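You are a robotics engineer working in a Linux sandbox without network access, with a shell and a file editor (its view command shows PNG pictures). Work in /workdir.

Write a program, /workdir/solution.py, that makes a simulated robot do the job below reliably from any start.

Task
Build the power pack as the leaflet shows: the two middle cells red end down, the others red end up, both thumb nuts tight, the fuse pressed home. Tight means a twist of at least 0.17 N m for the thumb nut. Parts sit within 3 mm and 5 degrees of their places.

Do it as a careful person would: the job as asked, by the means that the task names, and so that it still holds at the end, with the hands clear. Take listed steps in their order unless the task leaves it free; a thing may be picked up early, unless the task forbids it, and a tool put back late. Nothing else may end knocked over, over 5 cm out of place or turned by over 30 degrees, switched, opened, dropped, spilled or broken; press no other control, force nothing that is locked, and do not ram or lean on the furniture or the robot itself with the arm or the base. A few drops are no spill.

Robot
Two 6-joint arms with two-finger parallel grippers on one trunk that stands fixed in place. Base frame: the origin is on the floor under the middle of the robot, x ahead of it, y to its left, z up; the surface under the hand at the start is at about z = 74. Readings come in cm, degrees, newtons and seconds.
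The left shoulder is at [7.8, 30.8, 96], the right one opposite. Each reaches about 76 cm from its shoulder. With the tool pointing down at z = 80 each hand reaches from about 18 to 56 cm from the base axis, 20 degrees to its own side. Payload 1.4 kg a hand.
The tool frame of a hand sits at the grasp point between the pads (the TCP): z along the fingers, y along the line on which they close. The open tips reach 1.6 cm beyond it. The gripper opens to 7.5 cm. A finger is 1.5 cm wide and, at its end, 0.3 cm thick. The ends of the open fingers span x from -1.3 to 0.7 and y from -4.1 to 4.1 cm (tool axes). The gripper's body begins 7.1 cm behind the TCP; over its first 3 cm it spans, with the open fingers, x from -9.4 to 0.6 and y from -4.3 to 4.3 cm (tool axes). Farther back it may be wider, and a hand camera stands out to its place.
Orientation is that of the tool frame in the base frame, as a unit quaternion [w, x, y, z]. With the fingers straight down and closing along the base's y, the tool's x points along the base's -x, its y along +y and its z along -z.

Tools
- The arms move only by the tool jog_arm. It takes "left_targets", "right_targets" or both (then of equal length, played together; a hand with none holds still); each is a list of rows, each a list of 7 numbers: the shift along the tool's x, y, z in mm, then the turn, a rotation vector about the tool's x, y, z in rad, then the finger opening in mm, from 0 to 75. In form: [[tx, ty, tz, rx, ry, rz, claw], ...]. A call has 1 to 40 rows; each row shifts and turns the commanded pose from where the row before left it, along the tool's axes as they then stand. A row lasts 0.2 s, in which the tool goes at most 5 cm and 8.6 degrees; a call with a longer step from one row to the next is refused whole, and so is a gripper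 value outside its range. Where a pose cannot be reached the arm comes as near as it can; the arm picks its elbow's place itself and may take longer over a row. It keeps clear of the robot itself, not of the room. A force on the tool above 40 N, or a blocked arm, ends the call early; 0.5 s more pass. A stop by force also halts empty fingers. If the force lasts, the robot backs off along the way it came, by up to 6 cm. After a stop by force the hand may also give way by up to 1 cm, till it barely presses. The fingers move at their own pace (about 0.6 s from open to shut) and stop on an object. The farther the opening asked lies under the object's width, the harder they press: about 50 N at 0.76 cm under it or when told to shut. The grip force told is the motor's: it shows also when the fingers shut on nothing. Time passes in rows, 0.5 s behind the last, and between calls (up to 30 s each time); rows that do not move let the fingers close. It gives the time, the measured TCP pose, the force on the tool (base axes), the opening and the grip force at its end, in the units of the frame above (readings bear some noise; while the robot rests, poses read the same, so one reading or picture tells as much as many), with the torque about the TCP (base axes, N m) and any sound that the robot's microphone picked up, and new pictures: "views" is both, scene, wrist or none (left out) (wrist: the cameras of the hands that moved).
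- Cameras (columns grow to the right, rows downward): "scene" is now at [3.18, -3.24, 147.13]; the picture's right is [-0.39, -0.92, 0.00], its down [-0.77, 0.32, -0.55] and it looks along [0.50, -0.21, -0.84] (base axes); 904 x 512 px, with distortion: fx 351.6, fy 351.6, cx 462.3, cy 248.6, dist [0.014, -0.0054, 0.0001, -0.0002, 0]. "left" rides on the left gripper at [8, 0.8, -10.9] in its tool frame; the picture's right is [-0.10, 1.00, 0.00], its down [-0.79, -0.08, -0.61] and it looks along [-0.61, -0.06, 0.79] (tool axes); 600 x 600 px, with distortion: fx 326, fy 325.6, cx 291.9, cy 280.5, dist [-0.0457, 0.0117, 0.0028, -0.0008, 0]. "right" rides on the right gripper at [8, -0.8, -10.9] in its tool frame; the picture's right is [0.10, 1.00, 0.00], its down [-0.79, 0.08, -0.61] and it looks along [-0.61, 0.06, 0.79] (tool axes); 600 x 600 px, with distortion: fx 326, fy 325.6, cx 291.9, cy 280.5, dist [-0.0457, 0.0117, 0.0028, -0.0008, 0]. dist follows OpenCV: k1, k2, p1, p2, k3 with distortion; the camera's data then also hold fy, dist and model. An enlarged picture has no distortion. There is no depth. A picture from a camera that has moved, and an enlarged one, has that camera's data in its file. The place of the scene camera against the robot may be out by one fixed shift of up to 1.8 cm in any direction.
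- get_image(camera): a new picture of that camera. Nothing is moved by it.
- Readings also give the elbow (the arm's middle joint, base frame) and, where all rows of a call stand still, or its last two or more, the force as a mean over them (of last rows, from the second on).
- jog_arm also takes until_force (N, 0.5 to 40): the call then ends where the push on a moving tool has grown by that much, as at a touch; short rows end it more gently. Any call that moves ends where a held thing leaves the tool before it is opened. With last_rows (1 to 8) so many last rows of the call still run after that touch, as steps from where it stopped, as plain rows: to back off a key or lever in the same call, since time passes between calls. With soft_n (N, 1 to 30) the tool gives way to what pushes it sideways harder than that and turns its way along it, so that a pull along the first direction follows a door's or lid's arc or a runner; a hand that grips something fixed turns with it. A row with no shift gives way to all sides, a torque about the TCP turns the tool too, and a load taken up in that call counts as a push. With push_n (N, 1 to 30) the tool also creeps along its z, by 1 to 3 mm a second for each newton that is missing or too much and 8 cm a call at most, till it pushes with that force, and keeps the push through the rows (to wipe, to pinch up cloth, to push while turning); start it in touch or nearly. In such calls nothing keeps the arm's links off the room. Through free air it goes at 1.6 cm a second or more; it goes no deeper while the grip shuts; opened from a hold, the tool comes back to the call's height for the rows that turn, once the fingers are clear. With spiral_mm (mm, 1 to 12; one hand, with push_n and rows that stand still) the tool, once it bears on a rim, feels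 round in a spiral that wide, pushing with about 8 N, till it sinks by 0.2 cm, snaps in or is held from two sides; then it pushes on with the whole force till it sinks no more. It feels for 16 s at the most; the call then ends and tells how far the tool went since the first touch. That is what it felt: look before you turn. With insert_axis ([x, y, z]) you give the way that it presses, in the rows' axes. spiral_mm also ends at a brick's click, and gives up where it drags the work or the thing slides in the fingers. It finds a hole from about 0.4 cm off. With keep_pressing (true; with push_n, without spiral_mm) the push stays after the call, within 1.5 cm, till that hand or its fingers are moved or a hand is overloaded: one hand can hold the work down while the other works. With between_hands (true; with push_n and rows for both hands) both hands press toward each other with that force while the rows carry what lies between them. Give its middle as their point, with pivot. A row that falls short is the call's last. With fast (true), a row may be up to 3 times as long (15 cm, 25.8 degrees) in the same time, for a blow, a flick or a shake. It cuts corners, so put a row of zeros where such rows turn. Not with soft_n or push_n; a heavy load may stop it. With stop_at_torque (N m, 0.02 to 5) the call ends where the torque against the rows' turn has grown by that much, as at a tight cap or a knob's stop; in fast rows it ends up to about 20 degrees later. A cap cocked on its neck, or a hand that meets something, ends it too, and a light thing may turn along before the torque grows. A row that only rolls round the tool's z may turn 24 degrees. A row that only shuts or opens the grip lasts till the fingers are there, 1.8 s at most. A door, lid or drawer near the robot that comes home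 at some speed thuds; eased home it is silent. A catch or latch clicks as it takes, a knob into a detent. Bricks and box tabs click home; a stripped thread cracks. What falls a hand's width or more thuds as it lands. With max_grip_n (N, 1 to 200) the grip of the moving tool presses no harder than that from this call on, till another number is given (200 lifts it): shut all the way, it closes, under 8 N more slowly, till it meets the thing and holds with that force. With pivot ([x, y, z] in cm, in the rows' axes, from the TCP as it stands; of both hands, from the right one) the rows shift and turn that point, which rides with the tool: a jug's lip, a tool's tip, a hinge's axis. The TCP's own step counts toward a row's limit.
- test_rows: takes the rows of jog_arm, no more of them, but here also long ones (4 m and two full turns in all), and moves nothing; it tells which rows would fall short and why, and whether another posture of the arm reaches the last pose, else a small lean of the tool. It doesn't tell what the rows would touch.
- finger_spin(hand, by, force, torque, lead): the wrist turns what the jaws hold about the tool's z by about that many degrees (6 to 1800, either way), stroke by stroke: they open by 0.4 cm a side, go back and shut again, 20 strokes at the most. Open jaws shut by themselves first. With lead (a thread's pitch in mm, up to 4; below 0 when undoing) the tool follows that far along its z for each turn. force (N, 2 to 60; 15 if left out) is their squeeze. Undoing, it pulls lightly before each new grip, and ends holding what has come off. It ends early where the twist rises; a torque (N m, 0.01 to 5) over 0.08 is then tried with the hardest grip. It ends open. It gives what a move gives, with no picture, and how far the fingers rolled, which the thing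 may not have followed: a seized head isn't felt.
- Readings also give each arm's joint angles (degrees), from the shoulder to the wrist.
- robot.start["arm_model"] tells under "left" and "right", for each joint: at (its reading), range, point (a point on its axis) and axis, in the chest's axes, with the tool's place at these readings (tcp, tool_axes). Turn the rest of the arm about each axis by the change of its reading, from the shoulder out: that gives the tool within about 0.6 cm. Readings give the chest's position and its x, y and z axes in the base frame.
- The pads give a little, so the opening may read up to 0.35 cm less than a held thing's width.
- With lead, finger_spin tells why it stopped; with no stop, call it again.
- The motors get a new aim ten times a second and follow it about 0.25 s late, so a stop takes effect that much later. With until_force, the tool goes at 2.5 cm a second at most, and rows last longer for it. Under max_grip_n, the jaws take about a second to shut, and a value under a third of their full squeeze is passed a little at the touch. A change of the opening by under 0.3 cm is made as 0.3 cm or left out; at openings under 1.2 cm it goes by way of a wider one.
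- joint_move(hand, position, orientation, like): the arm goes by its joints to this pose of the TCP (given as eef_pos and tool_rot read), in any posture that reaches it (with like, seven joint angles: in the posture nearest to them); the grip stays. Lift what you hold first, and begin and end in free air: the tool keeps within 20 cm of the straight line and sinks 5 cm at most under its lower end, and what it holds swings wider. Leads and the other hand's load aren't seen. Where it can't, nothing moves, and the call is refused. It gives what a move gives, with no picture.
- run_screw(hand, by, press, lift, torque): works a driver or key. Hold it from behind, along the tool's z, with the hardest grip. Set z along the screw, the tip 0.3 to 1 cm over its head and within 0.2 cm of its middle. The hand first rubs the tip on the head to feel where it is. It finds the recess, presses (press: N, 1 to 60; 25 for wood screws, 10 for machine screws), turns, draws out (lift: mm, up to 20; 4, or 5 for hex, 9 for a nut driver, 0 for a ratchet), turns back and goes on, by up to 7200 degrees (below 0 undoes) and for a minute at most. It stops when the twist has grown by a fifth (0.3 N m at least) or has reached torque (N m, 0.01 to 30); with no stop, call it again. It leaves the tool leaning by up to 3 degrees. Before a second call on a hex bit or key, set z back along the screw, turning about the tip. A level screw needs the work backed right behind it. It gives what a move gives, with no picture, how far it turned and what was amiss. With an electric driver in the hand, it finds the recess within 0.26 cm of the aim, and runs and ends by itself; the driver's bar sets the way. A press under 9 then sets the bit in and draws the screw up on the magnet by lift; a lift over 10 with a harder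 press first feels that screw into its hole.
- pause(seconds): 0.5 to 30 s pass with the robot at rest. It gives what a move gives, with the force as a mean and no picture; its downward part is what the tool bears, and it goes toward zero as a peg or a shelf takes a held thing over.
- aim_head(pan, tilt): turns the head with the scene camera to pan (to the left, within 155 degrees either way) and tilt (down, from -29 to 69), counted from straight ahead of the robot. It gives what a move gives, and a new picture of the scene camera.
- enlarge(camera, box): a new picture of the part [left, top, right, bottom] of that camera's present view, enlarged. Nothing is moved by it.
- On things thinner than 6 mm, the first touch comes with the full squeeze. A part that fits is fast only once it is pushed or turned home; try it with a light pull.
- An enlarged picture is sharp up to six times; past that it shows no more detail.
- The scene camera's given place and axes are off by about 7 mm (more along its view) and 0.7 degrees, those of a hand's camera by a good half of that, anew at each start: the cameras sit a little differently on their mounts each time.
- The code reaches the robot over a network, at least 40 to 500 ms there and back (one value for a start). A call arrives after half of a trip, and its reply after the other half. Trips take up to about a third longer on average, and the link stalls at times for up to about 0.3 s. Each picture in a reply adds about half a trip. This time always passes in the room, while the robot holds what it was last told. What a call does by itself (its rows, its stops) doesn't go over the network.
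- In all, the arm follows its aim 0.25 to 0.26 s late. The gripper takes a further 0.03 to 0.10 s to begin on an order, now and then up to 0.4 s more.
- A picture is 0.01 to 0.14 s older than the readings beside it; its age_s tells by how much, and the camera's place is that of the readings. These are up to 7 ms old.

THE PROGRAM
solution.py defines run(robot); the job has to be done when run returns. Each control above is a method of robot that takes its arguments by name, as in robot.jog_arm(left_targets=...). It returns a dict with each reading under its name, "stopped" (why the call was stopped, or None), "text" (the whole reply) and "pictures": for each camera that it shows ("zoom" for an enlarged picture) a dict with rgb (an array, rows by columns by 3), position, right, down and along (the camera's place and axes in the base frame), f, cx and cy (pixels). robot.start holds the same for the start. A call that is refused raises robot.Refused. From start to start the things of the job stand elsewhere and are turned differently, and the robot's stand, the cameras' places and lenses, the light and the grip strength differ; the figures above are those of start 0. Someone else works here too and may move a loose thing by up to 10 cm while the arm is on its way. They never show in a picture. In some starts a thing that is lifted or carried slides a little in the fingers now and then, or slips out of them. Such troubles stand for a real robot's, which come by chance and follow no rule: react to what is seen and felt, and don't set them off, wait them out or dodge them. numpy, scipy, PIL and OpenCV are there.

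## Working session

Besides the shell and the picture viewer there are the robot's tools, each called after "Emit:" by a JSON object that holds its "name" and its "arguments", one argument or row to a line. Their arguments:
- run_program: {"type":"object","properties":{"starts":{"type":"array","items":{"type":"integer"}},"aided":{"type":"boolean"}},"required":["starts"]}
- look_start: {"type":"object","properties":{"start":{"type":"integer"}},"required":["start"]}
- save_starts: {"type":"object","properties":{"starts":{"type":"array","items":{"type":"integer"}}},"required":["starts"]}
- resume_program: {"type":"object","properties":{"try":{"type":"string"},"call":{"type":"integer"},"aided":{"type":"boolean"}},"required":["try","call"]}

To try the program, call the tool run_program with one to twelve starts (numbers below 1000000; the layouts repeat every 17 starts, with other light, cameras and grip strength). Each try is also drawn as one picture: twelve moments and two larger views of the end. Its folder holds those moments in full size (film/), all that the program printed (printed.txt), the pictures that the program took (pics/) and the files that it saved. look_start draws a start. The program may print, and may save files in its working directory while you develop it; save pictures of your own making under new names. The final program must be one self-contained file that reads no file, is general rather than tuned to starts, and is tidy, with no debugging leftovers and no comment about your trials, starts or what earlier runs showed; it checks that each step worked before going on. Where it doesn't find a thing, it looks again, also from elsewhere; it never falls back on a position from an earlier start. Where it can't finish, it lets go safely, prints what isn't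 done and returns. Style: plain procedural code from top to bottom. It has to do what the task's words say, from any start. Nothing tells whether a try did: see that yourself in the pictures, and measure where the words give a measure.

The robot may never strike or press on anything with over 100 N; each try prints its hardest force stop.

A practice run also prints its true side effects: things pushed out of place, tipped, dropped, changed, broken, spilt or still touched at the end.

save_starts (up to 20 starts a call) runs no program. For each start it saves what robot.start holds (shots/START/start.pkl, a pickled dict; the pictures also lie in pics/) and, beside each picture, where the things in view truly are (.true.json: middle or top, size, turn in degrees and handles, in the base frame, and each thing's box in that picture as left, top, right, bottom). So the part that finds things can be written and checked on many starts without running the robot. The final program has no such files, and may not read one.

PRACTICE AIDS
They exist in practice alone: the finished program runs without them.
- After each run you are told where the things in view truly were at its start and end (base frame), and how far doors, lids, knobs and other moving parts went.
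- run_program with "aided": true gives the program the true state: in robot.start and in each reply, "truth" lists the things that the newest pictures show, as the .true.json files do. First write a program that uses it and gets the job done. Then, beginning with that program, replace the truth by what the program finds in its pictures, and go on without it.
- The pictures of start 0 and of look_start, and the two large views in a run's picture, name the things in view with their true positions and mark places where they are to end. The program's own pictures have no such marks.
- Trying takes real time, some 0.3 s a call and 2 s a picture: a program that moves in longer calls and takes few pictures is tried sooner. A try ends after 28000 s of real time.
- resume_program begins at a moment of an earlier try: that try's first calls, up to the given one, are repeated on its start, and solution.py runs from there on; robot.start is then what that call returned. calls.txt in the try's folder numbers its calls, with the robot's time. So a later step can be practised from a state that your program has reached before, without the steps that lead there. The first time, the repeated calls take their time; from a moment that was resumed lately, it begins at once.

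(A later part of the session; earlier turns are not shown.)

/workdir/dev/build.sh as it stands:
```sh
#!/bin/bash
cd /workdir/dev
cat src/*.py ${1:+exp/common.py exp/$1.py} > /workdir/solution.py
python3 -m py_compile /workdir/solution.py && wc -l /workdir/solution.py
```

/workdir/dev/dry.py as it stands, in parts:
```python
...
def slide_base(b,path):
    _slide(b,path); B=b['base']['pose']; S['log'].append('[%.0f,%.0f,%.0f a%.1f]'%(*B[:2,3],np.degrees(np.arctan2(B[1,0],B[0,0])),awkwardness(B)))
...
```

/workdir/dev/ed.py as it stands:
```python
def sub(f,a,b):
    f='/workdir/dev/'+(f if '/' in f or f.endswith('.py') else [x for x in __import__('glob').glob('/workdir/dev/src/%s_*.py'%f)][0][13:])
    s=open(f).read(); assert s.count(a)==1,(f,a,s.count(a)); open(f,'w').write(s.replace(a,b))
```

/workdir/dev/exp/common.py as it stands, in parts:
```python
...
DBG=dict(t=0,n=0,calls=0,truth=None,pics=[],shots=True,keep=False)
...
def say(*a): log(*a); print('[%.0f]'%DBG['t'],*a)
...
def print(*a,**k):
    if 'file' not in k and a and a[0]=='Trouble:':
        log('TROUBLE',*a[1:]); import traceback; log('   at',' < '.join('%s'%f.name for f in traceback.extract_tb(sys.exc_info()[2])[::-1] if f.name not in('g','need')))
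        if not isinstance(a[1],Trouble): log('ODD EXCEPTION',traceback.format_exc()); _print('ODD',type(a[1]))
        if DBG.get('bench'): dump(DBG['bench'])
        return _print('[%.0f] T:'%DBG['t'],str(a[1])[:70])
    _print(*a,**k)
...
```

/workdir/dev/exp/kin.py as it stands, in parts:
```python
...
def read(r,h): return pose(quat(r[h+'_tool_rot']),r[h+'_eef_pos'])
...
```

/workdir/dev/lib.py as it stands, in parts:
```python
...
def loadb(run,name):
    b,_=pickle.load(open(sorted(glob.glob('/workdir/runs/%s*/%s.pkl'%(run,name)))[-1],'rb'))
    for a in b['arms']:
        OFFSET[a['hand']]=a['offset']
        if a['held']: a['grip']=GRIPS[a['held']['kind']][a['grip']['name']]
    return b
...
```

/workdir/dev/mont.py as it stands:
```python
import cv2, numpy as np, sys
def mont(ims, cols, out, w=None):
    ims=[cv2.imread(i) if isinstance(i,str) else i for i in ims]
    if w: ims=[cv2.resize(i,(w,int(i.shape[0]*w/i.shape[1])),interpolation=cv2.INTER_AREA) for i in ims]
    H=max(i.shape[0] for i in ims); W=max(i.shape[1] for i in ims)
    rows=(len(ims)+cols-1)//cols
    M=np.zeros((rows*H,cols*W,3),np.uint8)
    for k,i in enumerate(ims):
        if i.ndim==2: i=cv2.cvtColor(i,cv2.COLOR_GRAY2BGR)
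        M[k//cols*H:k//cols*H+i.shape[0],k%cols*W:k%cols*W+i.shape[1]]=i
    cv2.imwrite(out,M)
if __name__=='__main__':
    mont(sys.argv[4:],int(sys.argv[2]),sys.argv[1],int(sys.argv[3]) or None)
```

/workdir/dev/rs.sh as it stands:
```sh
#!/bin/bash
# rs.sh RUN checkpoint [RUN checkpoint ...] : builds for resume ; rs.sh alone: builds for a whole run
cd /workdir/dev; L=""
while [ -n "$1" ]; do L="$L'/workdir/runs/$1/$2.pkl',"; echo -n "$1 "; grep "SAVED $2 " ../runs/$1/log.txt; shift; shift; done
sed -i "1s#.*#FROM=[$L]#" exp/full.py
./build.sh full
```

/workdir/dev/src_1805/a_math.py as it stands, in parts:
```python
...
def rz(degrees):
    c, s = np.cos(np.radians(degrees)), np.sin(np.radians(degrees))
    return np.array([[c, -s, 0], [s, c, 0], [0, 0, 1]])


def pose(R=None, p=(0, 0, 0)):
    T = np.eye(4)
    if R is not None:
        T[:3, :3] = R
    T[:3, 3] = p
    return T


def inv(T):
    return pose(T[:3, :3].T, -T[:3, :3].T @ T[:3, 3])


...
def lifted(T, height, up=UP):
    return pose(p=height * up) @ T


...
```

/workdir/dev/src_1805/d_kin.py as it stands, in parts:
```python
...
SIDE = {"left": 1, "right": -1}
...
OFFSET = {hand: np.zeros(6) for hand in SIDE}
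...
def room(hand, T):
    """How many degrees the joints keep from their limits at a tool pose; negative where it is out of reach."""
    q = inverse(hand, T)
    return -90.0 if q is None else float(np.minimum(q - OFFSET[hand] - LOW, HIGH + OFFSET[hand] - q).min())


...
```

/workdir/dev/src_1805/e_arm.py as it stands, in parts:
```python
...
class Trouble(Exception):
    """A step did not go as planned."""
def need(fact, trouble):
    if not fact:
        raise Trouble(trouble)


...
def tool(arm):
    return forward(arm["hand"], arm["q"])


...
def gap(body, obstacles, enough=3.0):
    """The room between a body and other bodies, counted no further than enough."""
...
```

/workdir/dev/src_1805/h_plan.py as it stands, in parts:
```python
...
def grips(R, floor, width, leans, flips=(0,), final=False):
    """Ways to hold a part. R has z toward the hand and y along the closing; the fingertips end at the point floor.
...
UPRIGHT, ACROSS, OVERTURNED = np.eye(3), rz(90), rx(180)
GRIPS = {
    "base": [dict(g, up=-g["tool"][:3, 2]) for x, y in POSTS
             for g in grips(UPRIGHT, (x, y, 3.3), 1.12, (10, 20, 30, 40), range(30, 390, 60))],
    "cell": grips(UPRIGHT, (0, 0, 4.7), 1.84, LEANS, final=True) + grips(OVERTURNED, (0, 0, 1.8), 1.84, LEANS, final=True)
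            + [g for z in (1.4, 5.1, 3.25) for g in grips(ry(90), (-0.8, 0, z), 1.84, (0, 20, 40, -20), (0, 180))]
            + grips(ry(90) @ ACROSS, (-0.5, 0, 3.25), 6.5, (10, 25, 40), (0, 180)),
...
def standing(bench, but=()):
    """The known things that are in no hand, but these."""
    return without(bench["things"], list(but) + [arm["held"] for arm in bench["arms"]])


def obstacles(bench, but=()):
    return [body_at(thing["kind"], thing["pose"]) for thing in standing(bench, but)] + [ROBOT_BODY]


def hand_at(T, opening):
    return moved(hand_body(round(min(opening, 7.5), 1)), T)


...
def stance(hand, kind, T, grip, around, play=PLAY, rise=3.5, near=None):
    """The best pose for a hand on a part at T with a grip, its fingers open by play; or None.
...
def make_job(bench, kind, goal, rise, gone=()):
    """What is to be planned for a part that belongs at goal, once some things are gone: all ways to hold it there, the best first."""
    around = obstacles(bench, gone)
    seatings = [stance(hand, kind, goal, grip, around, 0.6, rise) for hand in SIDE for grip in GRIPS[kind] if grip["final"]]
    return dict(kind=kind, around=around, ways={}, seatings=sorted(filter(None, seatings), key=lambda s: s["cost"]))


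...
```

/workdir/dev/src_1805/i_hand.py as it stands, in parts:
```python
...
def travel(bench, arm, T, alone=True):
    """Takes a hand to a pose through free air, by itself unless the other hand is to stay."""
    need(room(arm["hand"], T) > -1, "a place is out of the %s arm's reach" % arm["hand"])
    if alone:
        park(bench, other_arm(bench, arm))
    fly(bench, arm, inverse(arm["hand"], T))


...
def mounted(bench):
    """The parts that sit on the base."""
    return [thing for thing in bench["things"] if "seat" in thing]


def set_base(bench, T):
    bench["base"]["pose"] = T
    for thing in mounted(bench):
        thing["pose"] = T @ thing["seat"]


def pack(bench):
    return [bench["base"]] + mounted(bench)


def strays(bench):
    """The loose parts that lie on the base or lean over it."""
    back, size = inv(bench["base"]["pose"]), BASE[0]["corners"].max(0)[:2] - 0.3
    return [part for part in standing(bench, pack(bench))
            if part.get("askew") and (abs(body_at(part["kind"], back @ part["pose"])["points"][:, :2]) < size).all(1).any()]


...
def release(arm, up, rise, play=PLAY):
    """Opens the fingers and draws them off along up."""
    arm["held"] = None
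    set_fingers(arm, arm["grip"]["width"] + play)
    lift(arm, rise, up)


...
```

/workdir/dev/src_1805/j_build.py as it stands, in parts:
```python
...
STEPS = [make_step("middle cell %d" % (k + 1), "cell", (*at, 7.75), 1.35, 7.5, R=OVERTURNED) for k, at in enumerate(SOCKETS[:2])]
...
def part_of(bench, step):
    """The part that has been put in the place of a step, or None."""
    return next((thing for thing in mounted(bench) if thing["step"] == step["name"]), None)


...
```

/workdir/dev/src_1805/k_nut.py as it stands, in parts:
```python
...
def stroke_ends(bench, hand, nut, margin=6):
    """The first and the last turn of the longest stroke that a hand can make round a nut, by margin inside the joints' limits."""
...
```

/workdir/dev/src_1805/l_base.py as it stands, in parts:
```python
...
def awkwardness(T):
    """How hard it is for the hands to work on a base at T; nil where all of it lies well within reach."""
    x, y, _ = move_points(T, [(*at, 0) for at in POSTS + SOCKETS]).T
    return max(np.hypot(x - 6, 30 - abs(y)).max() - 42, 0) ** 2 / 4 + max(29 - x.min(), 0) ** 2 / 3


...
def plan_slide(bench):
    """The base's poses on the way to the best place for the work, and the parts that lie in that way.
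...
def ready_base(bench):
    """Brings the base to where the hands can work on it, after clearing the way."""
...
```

```bash
cd /workdir/dev; cat exp/common.py; cat lib.py; cat lg.sh
```

```text
import pickle,time,os,sys,base64,zlib
np.set_printoptions(precision=2,suppress=True,linewidth=200)
NAME={'base':'pack base','cell':'cell','frame':'spacer frame','wide cap':'wide contact cap','narrow cap':'narrow contact cap','board':'protection board','nut':'thumb nut','fuse':'fuse'}
DBG=dict(t=0,n=0,calls=0,truth=None,pics=[],shots=True,keep=False)
LOG=open('log.txt','w')
def log(*a): print('[%d|%.0f]'%(DBG['calls'],DBG['t']),*a,file=LOG,flush=True)
def say(*a): log(*a); print('[%.0f]'%DBG['t'],*a)
class Spy:
    def __init__(s,r): s.r=r; s.start=r.start; s.Refused=r.Refused
    def __getattr__(s,k):
        f=getattr(s.r,k)
        def g(**kw):
            out=f(**kw); DBG['calls']+=1; DBG['t']=out.get('time_s',DBG['t']); DBG['last']=out
            if out.get('truth'): DBG['truth']=out['truth']
            if out.get('stopped'): log('STOP',k,out['stopped'])
            extra=[l for l in out.get('text','').split('\n') if not l.startswith(('time_s','left_','right_','chest','head','right joints','left joints','stopped','picture','zoom')) and l.strip()]
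            if k=='jog_arm' and extra: log('TEXT',' | '.join(extra)[:300])
            for key in out:
                if 'sound' in key or 'heard' in key: log('SOUND',out[key])
            return out
        return g
def truth(name,t=None,all=False):
    t=t or DBG['truth'] or []; t=t['things'] if isinstance(t,dict) else t
    return [x for x in t if all or x['name']==name]
def tpose(t): return pose(rz(t['yaw']),(*t['centre'][:2],t['foot_top_z'][0]))
def dd(A,B):
    d=difference(A,B); return np.r_[d[:3],np.degrees(d[3:])].round(2)
def shot(pic,items,label):
    if not DBG['shots']: return
    im=(255*(np.clip(pic['image'],0,255)/255)**.8).astype(np.uint8)[...,::-1].copy(); view=inv(pic['frame'])
    for k,(shape,T,others) in enumerate(items):
        p,o,c,b=contour(shape,view@T,others)
        for u in project(pic,move_points(view@T,p)):
            if abs(u).max()<5000: cv2.circle(im,(int(u[0]*16),int(u[1]*16)),14,[(255,0,255),(0,255,255),(255,255,0)][k%3],-1,cv2.LINE_AA,4)
    cv2.putText(im,'%d %s'%(DBG['calls'],label),(5,22),0,.7,(0,255,255),2)
    DBG['n']+=1
    if DBG.get('keep'): pickle.dump((dict(pic,image=pic['image'].round().clip(0,255).astype(np.uint8),items=None),items,label,DBG.get('seats')),open('p%03d.pkl'%DBG['n'],'wb'))
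    cv2.imwrite('d%03d_%d.jpg'%(DBG['n'],DBG['calls']),im,[1,85])
_fit=fit; _track=track
def fit(picture,shape,T,about,spread,others,reaches=(.6,.25)):
    out=_fit(picture,shape,T,about,spread,others,reaches); DBG['fits']=DBG.get('fits',[])[-20:]+[(out[1],out[0],shape,others)]; return out
def track(picture,shape,T,turns,reach,things,spread,axes=np.eye(3),slack=0.25):
    out=_track(picture,shape,T,turns,reach,things,spread,axes,slack)
    if 'own' in picture: DBG['tracks']=DBG.get('tracks',[])[-1:]+[(picture,shape,T,turns,reach,[dict(t) for t in things],spread,axes,slack)]
    return out
def dump(bench):
    save(bench,'end%d'%DBG['calls']); pickle.dump(DBG.get('tracks'),open('tracks%d.pkl'%DBG['calls'],'wb'))
def traced(name):
    f=globals()[name]
    def g(*a,**k):
        log('>',name,*[x.get('hand') or x.get('name') or x.get('kind') for x in a if isinstance(x,dict) and 'things' not in x and 'image' not in x])
        return f(*a,**k)
    globals()[name]=g
for _n in ('pick_up','put_down','hand_over','slide_base','survey','clear_hands','tighten','tamp','drag','renew_aim'): traced(_n)
def best_fit(T):
    c=[f for f in DBG['fits'] if np.allclose(f[1],T,atol=2e-3)]
    return c[-1] if c else max(DBG['fits'],key=lambda f:f[0])
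_see_hold=see_hold
def see_hold(bench,arm,picture,margin=.05):
    DBG['fits']=[]; h=arm['hold']
    try: return _see_hold(bench,arm,picture,margin)
    finally:
        s,T,shape,others=best_fit(tool(arm)@arm['hold'])
        log('  hold',arm['held']['kind'],'score',[round(f[0],2) for f in DBG['fits']],'change',dd(np.eye(4),arm['hold']@inv(h)),'vs grip',dd(np.eye(4),arm['hold']@arm['grip']['tool']),'w',arm['width'])
        picture['items']=[(shape,T,others)]
        if picture['f']>650 or s<.6: shot(picture,picture['items'],'hold %.2f'%s)
_see_pack=see_pack
def see_pack(bench,picture,reach=0.0):
    DBG['fits']=[]; B=bench['base']['pose']; DBG['seats']=[(t['kind'],t['seat']) for t in mounted(bench)]
    try: _see_pack(bench,picture,reach)
    finally:
        s,T,shape,others=best_fit(bench['base']['pose'])
        log('  pack score',[round(f[0],2) for f in DBG['fits']],'change',dd(B@pose(p=5*UP),bench['base']['pose']@pose(p=5*UP)))
        shot(picture,picture.get('items',[])+[(shape,T,others)],'pack %.2f'%s)
_locate=locate
def locate(bench,picture,thing,reach):
    DBG['fits']=[]; A=thing['pose']; ok=_locate(bench,picture,thing,reach)
    if DBG['fits']:
        s,T,shape,others=best_fit(thing['pose'])
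        log('  locate',thing['kind'],ok,[round(f[0],2) for f in DBG['fits']],'moved',thing['pose'][:3,3]-A[:3,3],'turn',dd(A,thing['pose'])[3:],'at',thing['pose'][:3,3])
        if reach>1.5: shot(picture,[(shape,T,others)],'locate %.2f'%s)
    return ok
_grasp=grasp
def grasp(arm,part,grip,T,up,rise):
    try: _grasp(arm,part,grip,T,up,rise)
    finally: log('  grasp',arm['hand'],part['kind'],'lean',grip['lean'],'miss',dd(tool(arm),T),'w',arm['width'],'q',arm['q'].round())
def save(bench,name):
    b=dict(bench,robot=None,arms=[dict(a,robot=None,reply=None,lens=dict(a['lens'],rgb=np.zeros(a['lens']['rgb'].shape[:2]+(0,)))) for a in bench['arms']])
    pickle.dump((b,DBG['calls']),open('%s.pkl'%name,'wb')); log('SAVED',name,'call',DBG['calls'])
def load(robot,path):
    b,DBG['calls']=pickle.loads(zlib.decompress(base64.b64decode(STATE))) if path is None else pickle.load(open(path,'rb'))
    b['robot']=robot
    for t in b['things']:
        t['pose']=rigid(t['pose'])
        if 'seat' in t: t['seat']=rigid(t['seat']); t.setdefault('step',min(STEPS,key=lambda s:np.linalg.norm((s['seat']-t['seat'])[:3,3])+99*(s['kind']!=t['kind']))['name'])
    for a in b['arms']:
        a.setdefault('sag',np.zeros(6)); a.setdefault('claw_told',a['claw']); a['robot']=robot; OFFSET[a['hand']]=a['offset']
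        if a['held']: a['grip']=GRIPS[a['held']['kind']][a['grip']['name']]
    return b
_overview=overview
def overview(robot,gaze):
    p=_overview(robot,gaze); pickle.dump(dict(pic=dict(p,rgb=p['rgb'].round().astype(np.uint8)),truth=truth(None,all=True)),open('ov%d.pkl'%DBG['calls'],'wb')); return p
def seat_miss(bench,arm,seat):
    P=inv(bench['base']['pose'])@tool(arm)@arm['hold']
    return np.r_[P[:3,3]-seat[:3,3],np.degrees(rotvec(P[:3,:3]@seat[:3,:3].T))].round(2)
_enter=enter
def enter(bench,arm,step,seat,shift):
    ok=_enter(bench,arm,step,seat,shift); log(' ENTER',step['name'],np.round(shift,2),ok,seat_miss(bench,arm,seat),arm['reply'][arm['hand']+'_force']); return ok
_sink=sink
def sink(bench,arm,seat):
    ok=_sink(bench,arm,seat); log(' SINK',ok,seat_miss(bench,arm,seat),arm['reply'][arm['hand']+'_force']); return ok
_print=print
def print(*a,**k):
    if 'file' not in k and a and a[0]=='Trouble:':
        log('TROUBLE',*a[1:]); import traceback; log('   at',' < '.join('%s'%f.name for f in traceback.extract_tb(sys.exc_info()[2])[::-1] if f.name not in('g','need')))
        if not isinstance(a[1],Trouble): log('ODD EXCEPTION',traceback.format_exc()); _print('ODD',type(a[1]))
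        if DBG.get('bench'): dump(DBG['bench'])
        return _print('[%.0f] T:'%DBG['t'],str(a[1])[:70])
    _print(*a,**k)
_trim=trim
def trim(arm,goal,span,within):
    c,s=steering(arm,goal); log('   trim',(c*np.linalg.norm(s-np.outer(s[:,1],s[2]/s[2,1]),axis=0))[[0,3]],c[5].round(2)); return _trim(arm,goal,span,within)
_seat_error=seat_error
def seat_error(bench,arm,part):
    DBG['fits']=[]; r=_seat_error(bench,arm,part); log(' SEAT',part['kind'],r[0],'tilt %.1f'%r[1],[round(f[0],2) for f in DBG['fits']]); return r
_swing=swing
def swing(arm,nut,turns,heights=(0,),press=0.0):
    _swing(arm,nut,turns,heights,press); r=arm['reply']; h=arm['hand']
    at=turn_of(arm,nut,np.array(turns,float))
    log('   swing',np.round(turns),'P',press,'at %.1f'%at,'w',arm['width'],'off',dd(on_nut(nut,at),tool(arm))[:3],r[h+'_force'],'T',r[h+'_ft_torque'][2])
_see_nut=see_nut
def see_nut(bench,arm,nut,swung=0):
    _see_nut(bench,arm,nut,swung); B=bench['base']['pose']; log('  nut left %.3f'%(nut['seat'][2,3]-NUT_HOME),B[:2,3],np.degrees(np.arctan2(B[1,0],B[0,0])).round(1),nut.get('twists'))
_plan_slide=plan_slide
def plan_slide(bench):
    t=time.time(); path,parts=_plan_slide(bench); f=lambda B:(B[:2,3].round(1),np.degrees(np.arctan2(B[1,0],B[0,0])).round(),round(awkwardness(B),1))
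    log('PLAN',f(bench['base']['pose']),path and f(path[-1]),[(p['kind'],p['pose'][:2,3].round()) for p in parts],'%.1fs'%(time.time()-t)); return path,parts
def light(pic): return dict(pic,image=pic['image'].round().clip(0,255).astype(np.uint8),covered=pic['covered'].astype(np.uint8),items=None)
_seek=seek
def seek(picture,kind,things,place,guesses=()):
    t=time.process_time(); T,s=_seek(picture,kind,things,place,guesses)
    pickle.dump((light(picture),kind,[dict(x) for x in things],place,T,s),open('seek%d.pkl'%DBG['calls'],'wb'))
    log('  SEEK',kind,'near',place.round(1),'score %.2f'%s,*(() if T is None else (middle_of(dict(kind=kind,pose=T)).round(1),'up',T[:3,2])),'cpu %.0f'%(time.process_time()-t),'TRUE',[np.round(x['centre'],1).tolist() for x in truth(NAME[kind]) if np.hypot(*(np.array(x['centre'][:2])-place[:2]))<9])
    shot(picture,[] if T is None else [(KINDS[kind]['shape'],T,in_sight(picture,T,10,things))],'seek %.2f'%s); return T,s
_size_up=size_up
def size_up(bench,part,eye):
    DBG['fits']=[]; a=middle_of(part); _size_up(bench,part,eye); m=middle_of(part)
    log('  SIZE',part['kind'],a.round(1),'to',m.round(2),'up',part['pose'][:3,2],'TRUE',[np.round(x['centre'],2).tolist() for x in truth(NAME[part['kind']]) if np.linalg.norm(np.array(x['centre'])-m)<4])
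_look_for=look_for
def look_for(bench,arm,kinds):
    p=hand_picture(arm,0,0,np.inf); pickle.dump((light(p),missing(bench,kinds),[dict(x) for x in bench['things']],bench['table'],truth(None,all=True)),open('wide%d.pkl'%DBG['calls'],'wb'))
    _look_for(bench,arm,kinds)
import glob,pickle,sys,time,os,json
for _f in sorted(glob.glob('/workdir/dev/src/*.py')): exec(compile(open(_f).read(),_f,'exec'))
np.set_printoptions(precision=2,suppress=True,linewidth=200)
sys.path.insert(0,'/workdir/dev')
from mont import mont
def overlay(pic,items,others=(),crop=True,scale=1,gamma=0.8):
    im=(255*(np.clip(pic['image'],0,255)/255)**gamma).astype(np.uint8)[...,::-1].copy()
    if scale!=1: im=cv2.resize(im,None,fx=scale,fy=scale,interpolation=cv2.INTER_CUBIC)
    U=[]
    for k,(shape,T) in enumerate(items):
        p,o,c,b=contour(shape,T,others); uv=(project(pic,move_points(T,p))+.5)*scale-.5; U.append(uv)
        for u in uv:
            if abs(u).max()<5000: cv2.circle(im,(int(u[0]*16),int(u[1]*16)),12,[(255,0,255),(0,255,255),(255,255,0)][k%3],-1,cv2.LINE_AA,4)
    if crop and sum(len(u) for u in U):
        U=np.concatenate(U); a=np.maximum(U.min(0)-25,0).astype(int); b=(U.max(0)+25).astype(int)
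        if (b-a).min()>10 and a[0]<im.shape[1]-10 and a[1]<im.shape[0]-10: im=im[a[1]:b[1],a[0]:b[0]]
    return im
def undist(p,zoom=1.5,box=None):
    h,w=p['rgb'].shape[:2]; K=np.array([[p['f'],0,p['cx']],[0,p['fy'],p['cy']],[0,0,1]]); K2=K.copy(); K2[1,1]=p['f']; K2[:2]*=zoom
    m=cv2.initUndistortRectifyMap(K,np.array(p['dist']),None,K2,(int(w*zoom),int(h*zoom)),cv2.CV_32FC1)
    return dict(p,rgb=cv2.remap(p['rgb'],*m,cv2.INTER_CUBIC),f=K2[0,0],cx=K2[0,2],cy=K2[1,2])
def loadb(run,name):
    b,_=pickle.load(open(sorted(glob.glob('/workdir/runs/%s*/%s.pkl'%(run,name)))[-1],'rb'))
    for a in b['arms']:
        OFFSET[a['hand']]=a['offset']
        if a['held']: a['grip']=GRIPS[a['held']['kind']][a['grip']['name']]
    return b
def readpic(f):
    j=json.load(open(f[:-4]+'.json')); j=j.get('camera_data',j)
    return dict(j,rgb=cv2.imread(f)[...,::-1].copy(),f=j.get('f',j.get('fx')))
class Replay:
    def __init__(s,run,k=0):
        fs=sorted(glob.glob(sorted(glob.glob('/workdir/runs/%s*'%run))[-1]+'/pics/*.png')); i=[n for n,f in enumerate(fs) if 'scene' in f and '/000' not in f][k]; s.fs=fs[i:]
    def aim_head(s,**k): return dict(pictures=dict(scene=readpic(s.fs.pop(0))))
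    def enlarge(s,**k): return dict(pictures=dict(zoom=readpic(s.fs.pop(0))))
def loadd(name):
    b,_=pickle.load(open('/tmp/dry/%s.pkl'%name,'rb'))
    for a in b['arms']:
        OFFSET[a['hand']]=a['offset']
        if a['held']: a['grip']=GRIPS[a['held']['kind']][a['grip']['name']]
    return b
def drawb(b,extra=()):
    im=np.dstack([b['bare']*90+40,b['bare']*90+40+b['reserved']*60,b['bare']*90+40]).astype(np.uint8)
    for t in sorted(b['things'],key=lambda t:t['kind'] in GRIPS):
        m=footprint(corners_of(shape_of(t),t['pose'])); im[m>0]={'base':(0,0,255),'rest':(60,120,160),'holder':(200,200,200),'leaflet':(90,90,90),'cell':(0,200,0),'fuse':(0,140,255),'nut':(0,255,255)}.get(t['kind'],(255,200,100))
    for c in extra: im[footprint(c)>0]=(255,0,255)
    return np.ascontiguousarray(im.transpose(1,0,2)[::-1,::-1])
#!/bin/bash
# lg.sh RUN from to [grep -v pattern]
awk -F'[][|]' -v a=$2 -v b=$3 '$2>=a&&$2<=b' /workdir/runs/$1/log.txt | sed 's/np.float64//g; s/array//g; s/  */ /g; s/\[ /[/g' | grep -v "SAVED" | grep -Ev "${4:-XXXX}" | cut -c1-${W:-170}
```

```bash
cd /workdir/dev; python3 -c "
import cv2
from mont import mont
fs=['/workdir/runs/060_start3999/pics/%d_zoom.png'%n for n in (373,378,384,389,394,400,408,421,434,453)]
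mont([cv2.imread(f) for f in fs],5,'a.png',280)
"; python3 - <<'E'
import glob,re,numpy as np
rows=[]
for f in sorted(glob.glob('/workdir/runs/05[4578]*/log.txt')):
    txt=open(f).read().split('== tighten')[1:]
    o=[]
    for t in txt:
        t=t.split('== seat_part')[0]
        a=[float(m) for m in re.findall(r'nut left \S+ \[[^\]]*\] (\S+)',t)]
        if a: o.append(round((a[-1]-a[0]+180)%360-180))
    rows.append((f.split('/')[3][4:],o))
print(rows)
E
```

```text
[('start28', []), ('start29', []), ('start30', []), ('start33', []), ('start100', []), ('start102', []), ('start103', []), ('start104', []), ('start105', []), ('start106', []), ('start2011', []), ('start2012', []), ('start2013', []), ('start2014', []), ('start2015', []), ('start2016', []), ('start2017', []), ('start2018', []), ('start2019', []), ('start2020', []), ('start2021', []), ('start2022', []), ('start2999', []), ('start3000', []), ('start3001', []), ('start3002', []), ('start3003', []), ('start3004', []), ('start3005', []), ('start3006', []), ('start3007', []), ('start3008', []), ('start3009', []), ('start3010', [])]
```

View /workdir/dev/a.png

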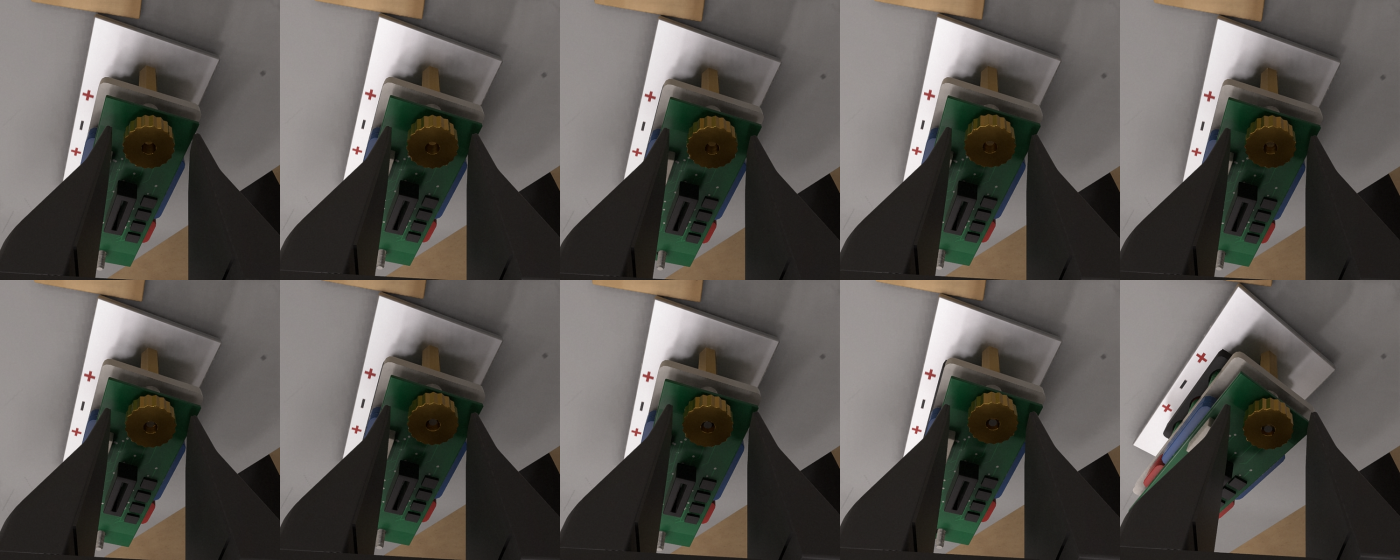

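```bash
cd /workdir/dev; python3 - <<'E'
import glob,re,numpy as np
rows=[]
for f in sorted(glob.glob('/workdir/runs/05[4578]*/log.txt')):
    txt=open(f).read().split('> tighten')[1:]
    o=[]
    for t in txt:
        t=t.split('== seat_part')[0]
        a=[float(m) for m in re.findall(r'nut left \S+ \[[^\]]*\] (\S+)',t)]
        if a: o.append(round((a[-1]-a[0]+180)%360-180))
    rows.append((f.split('/')[3][9:],o))
print(rows)
E
grep -h "PLAN" ../runs/05[78]*/log.txt | grep "\[\] \[\]" | sed 's/np.float64//g; s/array//g' | awk '{$1="";print}' | cut -c1-60 | tr '\n' ';'
```

```text
[('28', [-2, -9]), ('29', [-20, 0]), ('30', [-1, -17]), ('33', [-8, -10]), ('100', [1, 0]), ('102', [0, -5]), ('103', [-5, -8]), ('104', [-6, -3]), ('105', [-6, -17]), ('106', [-7, -12]), ('2011', [0, -8]), ('2012', [0, -10]), ('2013', []), ('2014', [-13, -12]), ('2015', [-21, -11]), ('2016', [-1, -13]), ('2017', [-1, -11]), ('2018', [-11, -32]), ('2019', [-1, -1]), ('2020', [-1, -7]), ('2021', [0, -17]), ('2022', [-11, -2]), ('2999', [0, -7]), ('3000', [-2, -4]), ('3001', [-12, 0]), ('3002', [-17, -2]), ('3003', [-5, -3]), ('3004', [-14, -6]), ('3005', [0, -7]), ('3006', [0, -11]), ('3007', [-6, -16]), ('3008', [-8, -14]), ('3009', [-9, 0]), ('3010', [-1, -8])]
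 PLAN (([40.4, -4.5]), (-75.0), (3.0)) [] [] 2.0s; PLAN (([37.4, -4.4]), (-90.0), (0.6)) [] [] 0.1s; PLAN (([49.6, 0.2]), (-81.0), (36.6)) [] [] 27.3s; PLAN (([36.1, -1.7]), (-92.0), (0.3)) [] [] 0.2s; PLAN (([36.5, -3.9]), (-87.0), (0.4)) [] [] 0.1s; PLAN (([ 40.9, -13.3]), (-125.0), (0.7)) [] [] 0.1s; PLAN (([ 40.9, -13.2]), (-109.0), (0.2)) [] [] 0.1s; PLAN (([36.1, -1.8]), (-95.0), (0.5)) [] [] 0.3s; PLAN (([38.7, -7.6]), (-111.0), (1.4)) [] [] 0.2s; PLAN (([34.6, -1.5]), (-93.0), 0.0) [] [] 0.3s; PLAN (([37.6, -0.4]), (86.0), (1.5)) [] [] 0.1s; PLAN (([37.6, -0.4]), (86.0), (1.5)) [] [] 0.1s; PLAN (([37.2, -7.9]), (-160.0), (0.7)) [] [] 0.1s; PLAN (([39.2, -7.1]), (-80.0), (0.3)) [] [] 0.1s; PLAN (([36. , -1.6]), (-92.0), (0.3)) [] [] 0.2s; PLAN (([36.7, -4. ]), (-88.0), (0.4)) [] [] 0.2s; PLAN (([ 40.9, -11.9]), (-124.0), (1.3)) [] [] 0.1s; PLAN (([ 39.1, -10.2]), (-96.0), (0.0)) [] [] 0.1s; PLAN (([35.9, -1.6]), (-96.0), (0.3)) [] [] 0.5s; PLAN (([35.8, -6.2]), (-125.0), (0.6)) [] [] 0.2s; PLAN (([34.6, -1.5]), (-93.0), 0.0) [] [] 0.4s; PLAN (([37.7, 4.1]), (87.0), (0.9)) [] [] 0.1s; PLAN (([37. , -7.7]), (-161.0), (0.7)) [] [] 0.4s; PLAN (([39.3, -4.4]), (-86.0), (2.1)) [] [] 0.6s; PLAN (([ 41.4, -16.1]), (-12.0), (0.2)) [] [] 0.6s;
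```

```bash
cd /workdir/dev; PYTHONPATH=. python3 - <<'E'
from ed import sub
sub('h','''             for g in grips(UPRIGHT, (x, y, 3.3), 1.12, (10, 20, 30, 40), range(30, 390, 60))],
''','''             for g in grips(UPRIGHT, (x, y, 3.3), 1.12, (10, 20, 30, 40), range(30, 390, 60))],
    "pack": [dict(g, up=-g["tool"][:3, 2]) for g in grips(UPRIGHT, (0, 0, 5.4), 5.94, (0, 10, 20, 30, 40), (0, 180))],
''')
sub('l','''    """Takes the base by a post and slides it over the table, as far along a path as one grip will go."""
    base, around, options = bench["base"], obstacles(bench, pack(bench)), []
    for hand, grip in itertools.product(SIDE, GRIPS["base"]):
        plan = stance(hand, "base", base["pose"], grip, obstacles(bench), 2.0, 8)
''','''    """Takes the base by a post, or by the frame once that is on, and slides it as far along a path as one grip will go."""
    base, around, options = bench["base"], obstacles(bench, pack(bench)), []
    ways, play, rise = ("pack", 1.5, 6) if any(thing["kind"] == "frame" for thing in mounted(bench)) else ("base", 2.0, 8)
    for hand, grip in itertools.product(SIDE, GRIPS[ways]):
        plan = stance(hand, "base", base["pose"], grip, obstacles(bench), play, rise)
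''')
sub('l','''room(hand, T) > 3 and gap(hand_at(T, 3), around) > 0.8, poses))
        while poses and room(hand, lifted(poses[-1], 8, -poses[-1][:3, 2])) < 1:''','''room(hand, T) > 3 and gap(hand_at(T, grip["width"] + play), around) > 0.8, poses))
        while poses and room(hand, lifted(poses[-1], rise, -poses[-1][:3, 2])) < 1:''')
sub('l','''    arm["claw"] = grip["width"] + 2.0
    bench["tried"].append(grip)
    travel(bench, arm, lifted(plan["tool"], 8, plan["up"]))''','''    arm["claw"] = grip["width"] + play
    bench["tried"].append(grip)
    travel(bench, arm, lifted(plan["tool"], rise, plan["up"]))''')
sub('l','''base["pose"] @ grip["tool"], plan["up"], 8)''','''base["pose"] @ grip["tool"], plan["up"], rise)''')
sub('l','''    release(arm, -tool(arm)[:3, 2], 8, 2.0)''','''    release(arm, -tool(arm)[:3, 2], rise, play)''')
sub('l','''    raise Trouble("the base does not get within reach")
''','''    raise Trouble("the base does not get within reach")


def need_reach(bench, fact, trouble):
    """Where the hands cannot reach, as when the pack has swung round a nut, it is drawn back for the next attempt."""
    if not fact:
        ready_base(bench)
        raise Trouble(trouble)
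''')
sub('j','''    need(job["seatings"], "no hand can reach''','''    need_reach(bench, job["seatings"], "no hand can reach''')
sub('j','''    need(seatings, "no hand can reach''','''    need_reach(bench, seatings, "no hand can reach''')
sub('k','''    need(np.ptp(ends) > 40, "no hand has room''','''    need_reach(bench, np.ptp(ends) > 40, "no hand has room''')
E
cat > t_pack.py <<'E'
exec(open('lib.py').read())
for run in ('058_start3002','058_start3005','058_start3009'):
    b=loadb(run,'s14'); b['tried']=[]; b['robot']=None
    print(run,[t['kind'] for t in standing(b,pack(b))],OFFSET)
    nut=part_of(b,STEPS[-2])
    for (x,y,a) in [(44.6,-8.8,95),(44.6,-8.8,-85),(42,-6,95),(42,-6,-85),(41,-6,95),(41,-6,-85),(43,-3,-90),(43,-3,90),(40,0,0),(40,0,180),(42,-14,180),(42,-14,0),(27,0,0),(27,0,180),(29,-20,0),(29,-20,180)]:
        set_base(b,pose(rz(a),(x,y,b['base']['pose'][2,3])))
        st=[int(np.ptp(stroke_ends(b,h,nut))) for h in SIDE]; p=nut['pose'][:3,3]
        out=[(x,y,a),'d %.1f x %.1f'%(np.hypot(p[0]-6,30-abs(p[1])),p[0]),st,'awk %.1f'%awkwardness(b['base']['pose'])]
        if max(st)<=40:
            path,parts=plan_slide(b)
            if path:
                E=path[-1]; out+=['->',E[:2,3].round(1),round(np.degrees(np.arctan2(E[1,0],E[0,0]))),len(path),len(parts)]
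                out+=[[(h[0],g['lean'],sum(room(h,T@g['tool'])>3 for T in path)) for h in SIDE for g in GRIPS['pack'] if stance(h,'base',b['base']['pose'],g,obstacles(b),1.5,6)]]
        print(*out)
E
python3 t_pack.py 2>&1 | cut -c1-220
```

```text
058_start3002 ['leaflet', 'rest', 'holder', 'fuse'] {'left': array([ 0.17, -0.05,  0.34, -0.74,  0.09, -1.97]), 'right': array([ 0.09,  0.17,  0.1 , -0.12,  0.98, -2.7 ])}
(44.6, -8.8, 95) d 46.6 x 44.1 [4, 60] awk 5.6
(44.6, -8.8, -85) d 42.1 x 45.1 [0, 224] awk 5.6
(42, -6, 95) d 46.2 x 41.5 [52, 64] awk 4.5
(42, -6, -85) d 40.9 x 42.5 [0, 224] awk 4.5
(41, -6, 95) d 45.5 x 40.5 [68, 88] awk 3.0
(41, -6, -85) d 40.0 x 41.5 [0, 224] awk 3.0
(43, -3, -90) d 42.7 x 43.0 [0, 224] awk 11.5
(43, -3, 90) d 46.0 x 43.0 [64, 20] awk 11.5
(40, 0, 0) d 49.7 x 45.6 [16, 16] awk 14.8 -> [41.  -7.5] 0 7 0 [('l', 0, 4), ('l', 10, 7), ('l', 20, 7), ('l', 30, 7), ('l', 40, 7), ('r', 0, 7), ('r', 10, 7), ('r', 20, 7), ('r', 30, 7), ('r', 40, 7)]
(40, 0, 180) d 41.3 x 34.4 [228, 224] awk 14.8
(42, -14, 180) d 34.3 x 36.4 [0, 228] awk 1.7
(42, -14, 0) d 44.6 x 47.6 [0, 224] awk 1.7
(27, 0, 0) d 40.1 x 32.6 [224, 224] awk 19.3
(27, 0, 180) d 33.7 x 21.4 [148, 144] awk 19.3
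(29, -20, 0) d 30.3 x 34.6 [0, 232] awk 10.5
(29, -20, 180) d 20.1 x 23.4 [0, 236] awk 10.5
058_start3005 ['leaflet', 'rest', 'holder', 'fuse'] {'left': array([-1.6 , -0.47,  0.93, -0.12, -2.16,  2.17]), 'right': array([-0.28, -0.07,  0.68,  2.71,  1.99,  1.24])}
(44.6, -8.8, 95) d 46.6 x 44.1 [0, 68] awk 5.6
(44.6, -8.8, -85) d 42.1 x 45.1 [0, 228] awk 5.6
(42, -6, 95) d 46.2 x 41.5 [56, 80] awk 4.5
(42, -6, -85) d 40.9 x 42.5 [0, 224] awk 4.5
(41, -6, 95) d 45.5 x 40.5 [68, 224] awk 3.0
(41, -6, -85) d 40.0 x 41.5 [0, 224] awk 3.0
(43, -3, -90) d 42.7 x 43.0 [0, 224] awk 11.5
(43, -3, 90) d 46.0 x 43.0 [68, 28] awk 11.5
(40, 0, 0) d 49.7 x 45.6 [16, 24] awk 14.8 -> [35. -6.] 0 7 0 [('l', 0, 7), ('l', 10, 7), ('l', 20, 7), ('l', 30, 7), ('l', 40, 7), ('r', 0, 7), ('r', 10, 7), ('r', 20, 7), ('r', 30, 7), ('r', 40, 7)]
(40, 0, 180) d 41.3 x 34.4 [224, 228] awk 14.8
(42, -14, 180) d 34.3 x 36.4 [0, 228] awk 1.7
(42, -14, 0) d 44.6 x 47.6 [0, 224] awk 1.7
(27, 0, 0) d 40.1 x 32.6 [228, 224] awk 19.3
(27, 0, 180) d 33.7 x 21.4 [144, 148] awk 19.3
(29, -20, 0) d 30.3 x 34.6 [0, 228] awk 10.5
(29, -20, 180) d 20.1 x 23.4 [0, 236] awk 10.5
058_start3009 ['leaflet', 'rest', 'holder', 'fuse'] {'left': array([ 0.01,  0.65, -0.35,  1.13, -3.3 , -1.17]), 'right': array([ 1.65, -0.24,  0.15, -1.82,  1.19, -2.37])}
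(44.6, -8.8, 95) d 46.6 x 44.1 [8, 52] awk 5.6
(44.6, -8.8, -85) d 42.1 x 45.1 [0, 224] awk 5.6
(42, -6, 95) d 46.2 x 41.5 [60, 56] awk 4.5
(42, -6, -85) d 40.9 x 42.5 [0, 224] awk 4.5
(41, -6, 95) d 45.5 x 40.5 [76, 72] awk 3.0
(41, -6, -85) d 40.0 x 41.5 [0, 224] awk 3.0
(43, -3, -90) d 42.7 x 43.0 [0, 224] awk 11.5
(43, -3, 90) d 46.0 x 43.0 [72, 12] awk 11.5
(40, 0, 0) d 49.7 x 45.6 [16, 8] awk 14.8 -> [41. -6.] 0 6 0 [('l', 0, 4), ('l', 10, 6), ('l', 20, 6), ('l', 30, 6), ('l', 40, 6), ('r', 0, 6), ('r', 10, 6), ('r', 20, 6), ('r', 30, 6), ('r', 40, 6)]
(40, 0, 180) d 41.3 x 34.4 [224, 224] awk 14.8
(42, -14, 180) d 34.3 x 36.4 [0, 224] awk 1.7
(42, -14, 0) d 44.6 x 47.6 [0, 96] awk 1.7
(27, 0, 0) d 40.1 x 32.6 [228, 224] awk 19.3
(27, 0, 180) d 33.7 x 21.4 [148, 144] awk 19.3
(29, -20, 0) d 30.3 x 34.6 [0, 232] awk 10.5
(29, -20, 180) d 20.1 x 23.4 [0, 236] awk 10.5
```

```bash
cd /workdir/dev; python3 - <<'E'
import glob,re,numpy as np
rows=[]
for f in sorted(glob.glob('/workdir/runs/0[45]*/log.txt')):
    txt=open(f).read().split('> tighten')[1:]
    o=[]
    for t in txt:
        t=t.split('== seat_part')[0]
        n=len(re.findall(r'nut left',t))
        if n: o.append(n)
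    if o and max(o)>14: rows.append((f.split('/')[3],o,'built' if 'is built' in open(f.replace('log.txt','printed.txt')).read() else 'no'))
print(len(glob.glob('/workdir/runs/0[45]*/log.txt')),rows)
E
cat exp/drop_tail.py | head -40; cat dr.sh
```

```text
73 [('050_start11', [32], 'no'), ('056_start107', [21, 5, 11], 'built')]

# ---- injected slips
import inspect,random
RNG=random.Random(SEED+int(time.time()*1e3))
_clear=clear_hands
def clear_hands(bench):
    DBG['troubles']=DBG.get('troubles',0)+1
    if DBG['troubles']>4: raise SystemExit
    _clear(bench)
_getattr=Spy.__getattr__
def spy_get(s,k):
    f=_getattr(s,k)
    if k!='jog_arm': return f
    def g(**kw):
        b=DBG.get('bench'); ph=DBG.get('phase')
        if b and ph:
            hand='left' if 'left_targets' in kw else 'right'; arm=b['arms'][hand=='left']; rows=kw[hand+'_targets']
            st=[x.function for x in inspect.stack(0)]
            want={'lift':('pick_up','lift'),'fly':('bring','fly'),'near':('bring','fly'),'side':('bring','glide'),'down':('enter',),'trim':('trim',),'meet':('hand_over','fly')}[ph]
            if arm['held'] and arm['held']['kind']!='base' and len(rows)>5 and all(w in st for w in want) and (ph!='near' or len(rows)<40):
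                n=len(rows)-3; i=RNG.randrange(max(n-7,1),n) if ph=='near' else RNG.randrange(1,n)
                rows=[list(r) for r in rows[:i+3]]
                for r in rows[i:]: r[6]=min(10*arm['width']+9,75)
                DBG['phase']=None
                f(**dict(kw,**{hand+'_targets':rows})); out=f(**{hand+'_targets':[[0]*7]*2},views='none')
                s.joint_move(hand=hand,position=list(out[hand+'_eef_pos']),orientation=list(out[hand+'_tool_rot']),like=list(out[hand+'_joint angles']))
                say('INJECT',ph,arm['held']['kind'],'row',i,'of',n+3,np.round(out[hand+'_eef_pos'],1))
                return dict(out,stopped='the held thing left the tool')
        return f(**kw)
    return g
Spy.__getattr__=spy_get
_persist2=persist
def persist(bench,action,*d):
    if not DBG.get('skip') and d and action.__name__=='seat_part' and not DBG.get('retry'):
        k=d[0]['kind']; opts=PHASES or ['lift','fly','fly','near','near','down','down']+['side']*2*(k in('frame','wide cap','board'))+['meet']*2*(k=='fuse' or 'middle' in d[0]['name'])
        if PHASES=='low': opts=['lift','down','down']+['side']*(k in('frame','wide cap','board'))+['trim']*(k!='cell')
        DBG['phase']=RNG.choice(opts) if (k!='cell' or RNG.random()<CELLP) and (not ONLY or k in ONLY) else None; DBG['troubles']=0
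    if not DBG.get('skip') and bench['done']>=UNTIL: return False
    return _persist2(bench,action,*d)
#!/bin/bash
# dr.sh CELLP UNTIL PHASES [RUN ckpt ...] : build with injected slips
cd /workdir/dev; A=$1; B=$2; C=$3; shift; shift; shift; ./rs.sh "$@" | grep SAVED
(cat exp/full.py; echo "SEED=1; CELLP=$A; UNTIL=$B; PHASES=$C; ONLY='$ONLY'.split(',') if '$ONLY' else None"; cat exp/drop_tail.py) > exp/drop.py; ./build.sh drop
```

```bash
cd /workdir/dev; PYTHONPATH=. python3 - <<'E'
from ed import sub
sub('l','''

def need_reach(bench, fact, trouble):
    """Where the hands cannot reach, as when the pack has swung round a nut, it is drawn back for the next attempt."""
    if not fact:
        ready_base(bench)
        raise Trouble(trouble)
''','''

def set_up(bench):
    """Readies the base. The pack swings round a nut that is being tightened, so the nuts get the order that keeps it in reach."""
    ready_base(bench)
    T, nuts = bench["base"]["pose"], [step for step in STEPS if step["kind"] == "nut"]
    nuts[0]["seat"], nuts[1]["seat"] = sorted((step["seat"] for step in nuts),
                                              key=lambda seat: awkwardness(T @ seat @ pose(rz(-25)) @ inv(seat)))
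''')
sub('m','''("set up the base", ready_base, ())''','''("set up the base", set_up, ())''')
sub('j','''def fetch(bench, step):
''','''def job_of(bench, step, rise, gone):
    """The job of a step. Where no hand can reach its place, the base is drawn nearer first."""
    for _ in range(2):
        job = make_job(bench, step["kind"], bench["base"]["pose"] @ step["seat"], rise, gone)
        if job["seatings"]:
            return job
        ready_base(bench)
    raise Trouble("no hand can reach the place of the %s" % step["name"])


def fetch(bench, step):
''')
sub('j','''    job = make_job(bench, kind, bench["base"]["pose"] @ step["seat"], step["rise"], strays(bench))
    need_reach(bench, job["seatings"], "no hand can reach the place of the %s" % step["name"])
''','''    job = job_of(bench, step, step["rise"], strays(bench))
''')
sub('j','''    part = part_of(bench, step)
    seatings = make_job(bench, step["kind"], part["pose"], min(step["rise"], 4.0), [part])["seatings"]
    need_reach(bench, seatings, "no hand can reach the place of the %s" % step["name"])
    arm = bench["arms"][seatings[0]["hand"] == "left"]
    arm.update(claw=seatings[0]["grip"]["width"] + 1.0, snap_heard=False)
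    travel(bench, arm, lifted(seatings[0]["tool"], min(step["rise"], 4.0)))
''','''    rise = min(step["rise"], 4.0)
    seating = job_of(bench, step, rise, [part_of(bench, step)])["seatings"][0]
    arm = bench["arms"][seating["hand"] == "left"]
    arm.update(claw=seating["grip"]["width"] + 1.0, snap_heard=False)
    travel(bench, arm, lifted(seating["tool"], rise))
''')
sub('k','''    need_reach(bench, np.ptp(ends) > 40, "no hand has room''','''    need(np.ptp(ends) > 40, "no hand has room''')
sub('k','''    nut["twists"] = nut.get("twists", [])[-3:]
''','''    nut["twists"] = nut.get("twists", [])[-3:]
    if max(np.ptp(stroke_ends(bench, hand, nut)) for hand in SIDE) < 100:
        ready_base(bench)
''')
E
cat > exp/shove_tail.py <<'E'

# ---- forces the pack to an awkward place before the last nut is tightened
_persist3=persist
def persist(bench,action,*d):
    if not DBG.get('skip') and d and d[0]['name']=='thumb nut 2' and action.__name__=='tighten' and not DBG.get('shoved'):
        DBG['shoved']=True; nut=part_of(bench,d[0]); real=awkwardness
        def fake(T):
            p=(T@nut['seat'])[:3,3]; return 2*abs(np.hypot(p[0]-6,30-abs(p[1]))-47.5)
        globals()['awkwardness']=fake; bench['tried']=[]
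        try:
            path,parts=plan_slide(bench); say('SHOVE',len(path),len(parts))
            if path and not parts: slide_base(bench,path)
        except Trouble as e: say('shove trouble',e)
        globals()['awkwardness']=real
    return _persist3(bench,action,*d)
E
./rs.sh; (cat exp/full.py exp/shove_tail.py) > exp/shove.py; ./build.sh shove; OMP_NUM_THREADS=1 timeout 200 python3 dry.py 4-4 | cut -c1-200
```

```text
2744 /workdir/solution.py
2759 /workdir/solution.py
4 The pack is built. cpu 34 (route 2) sim 929 room 17 23
```

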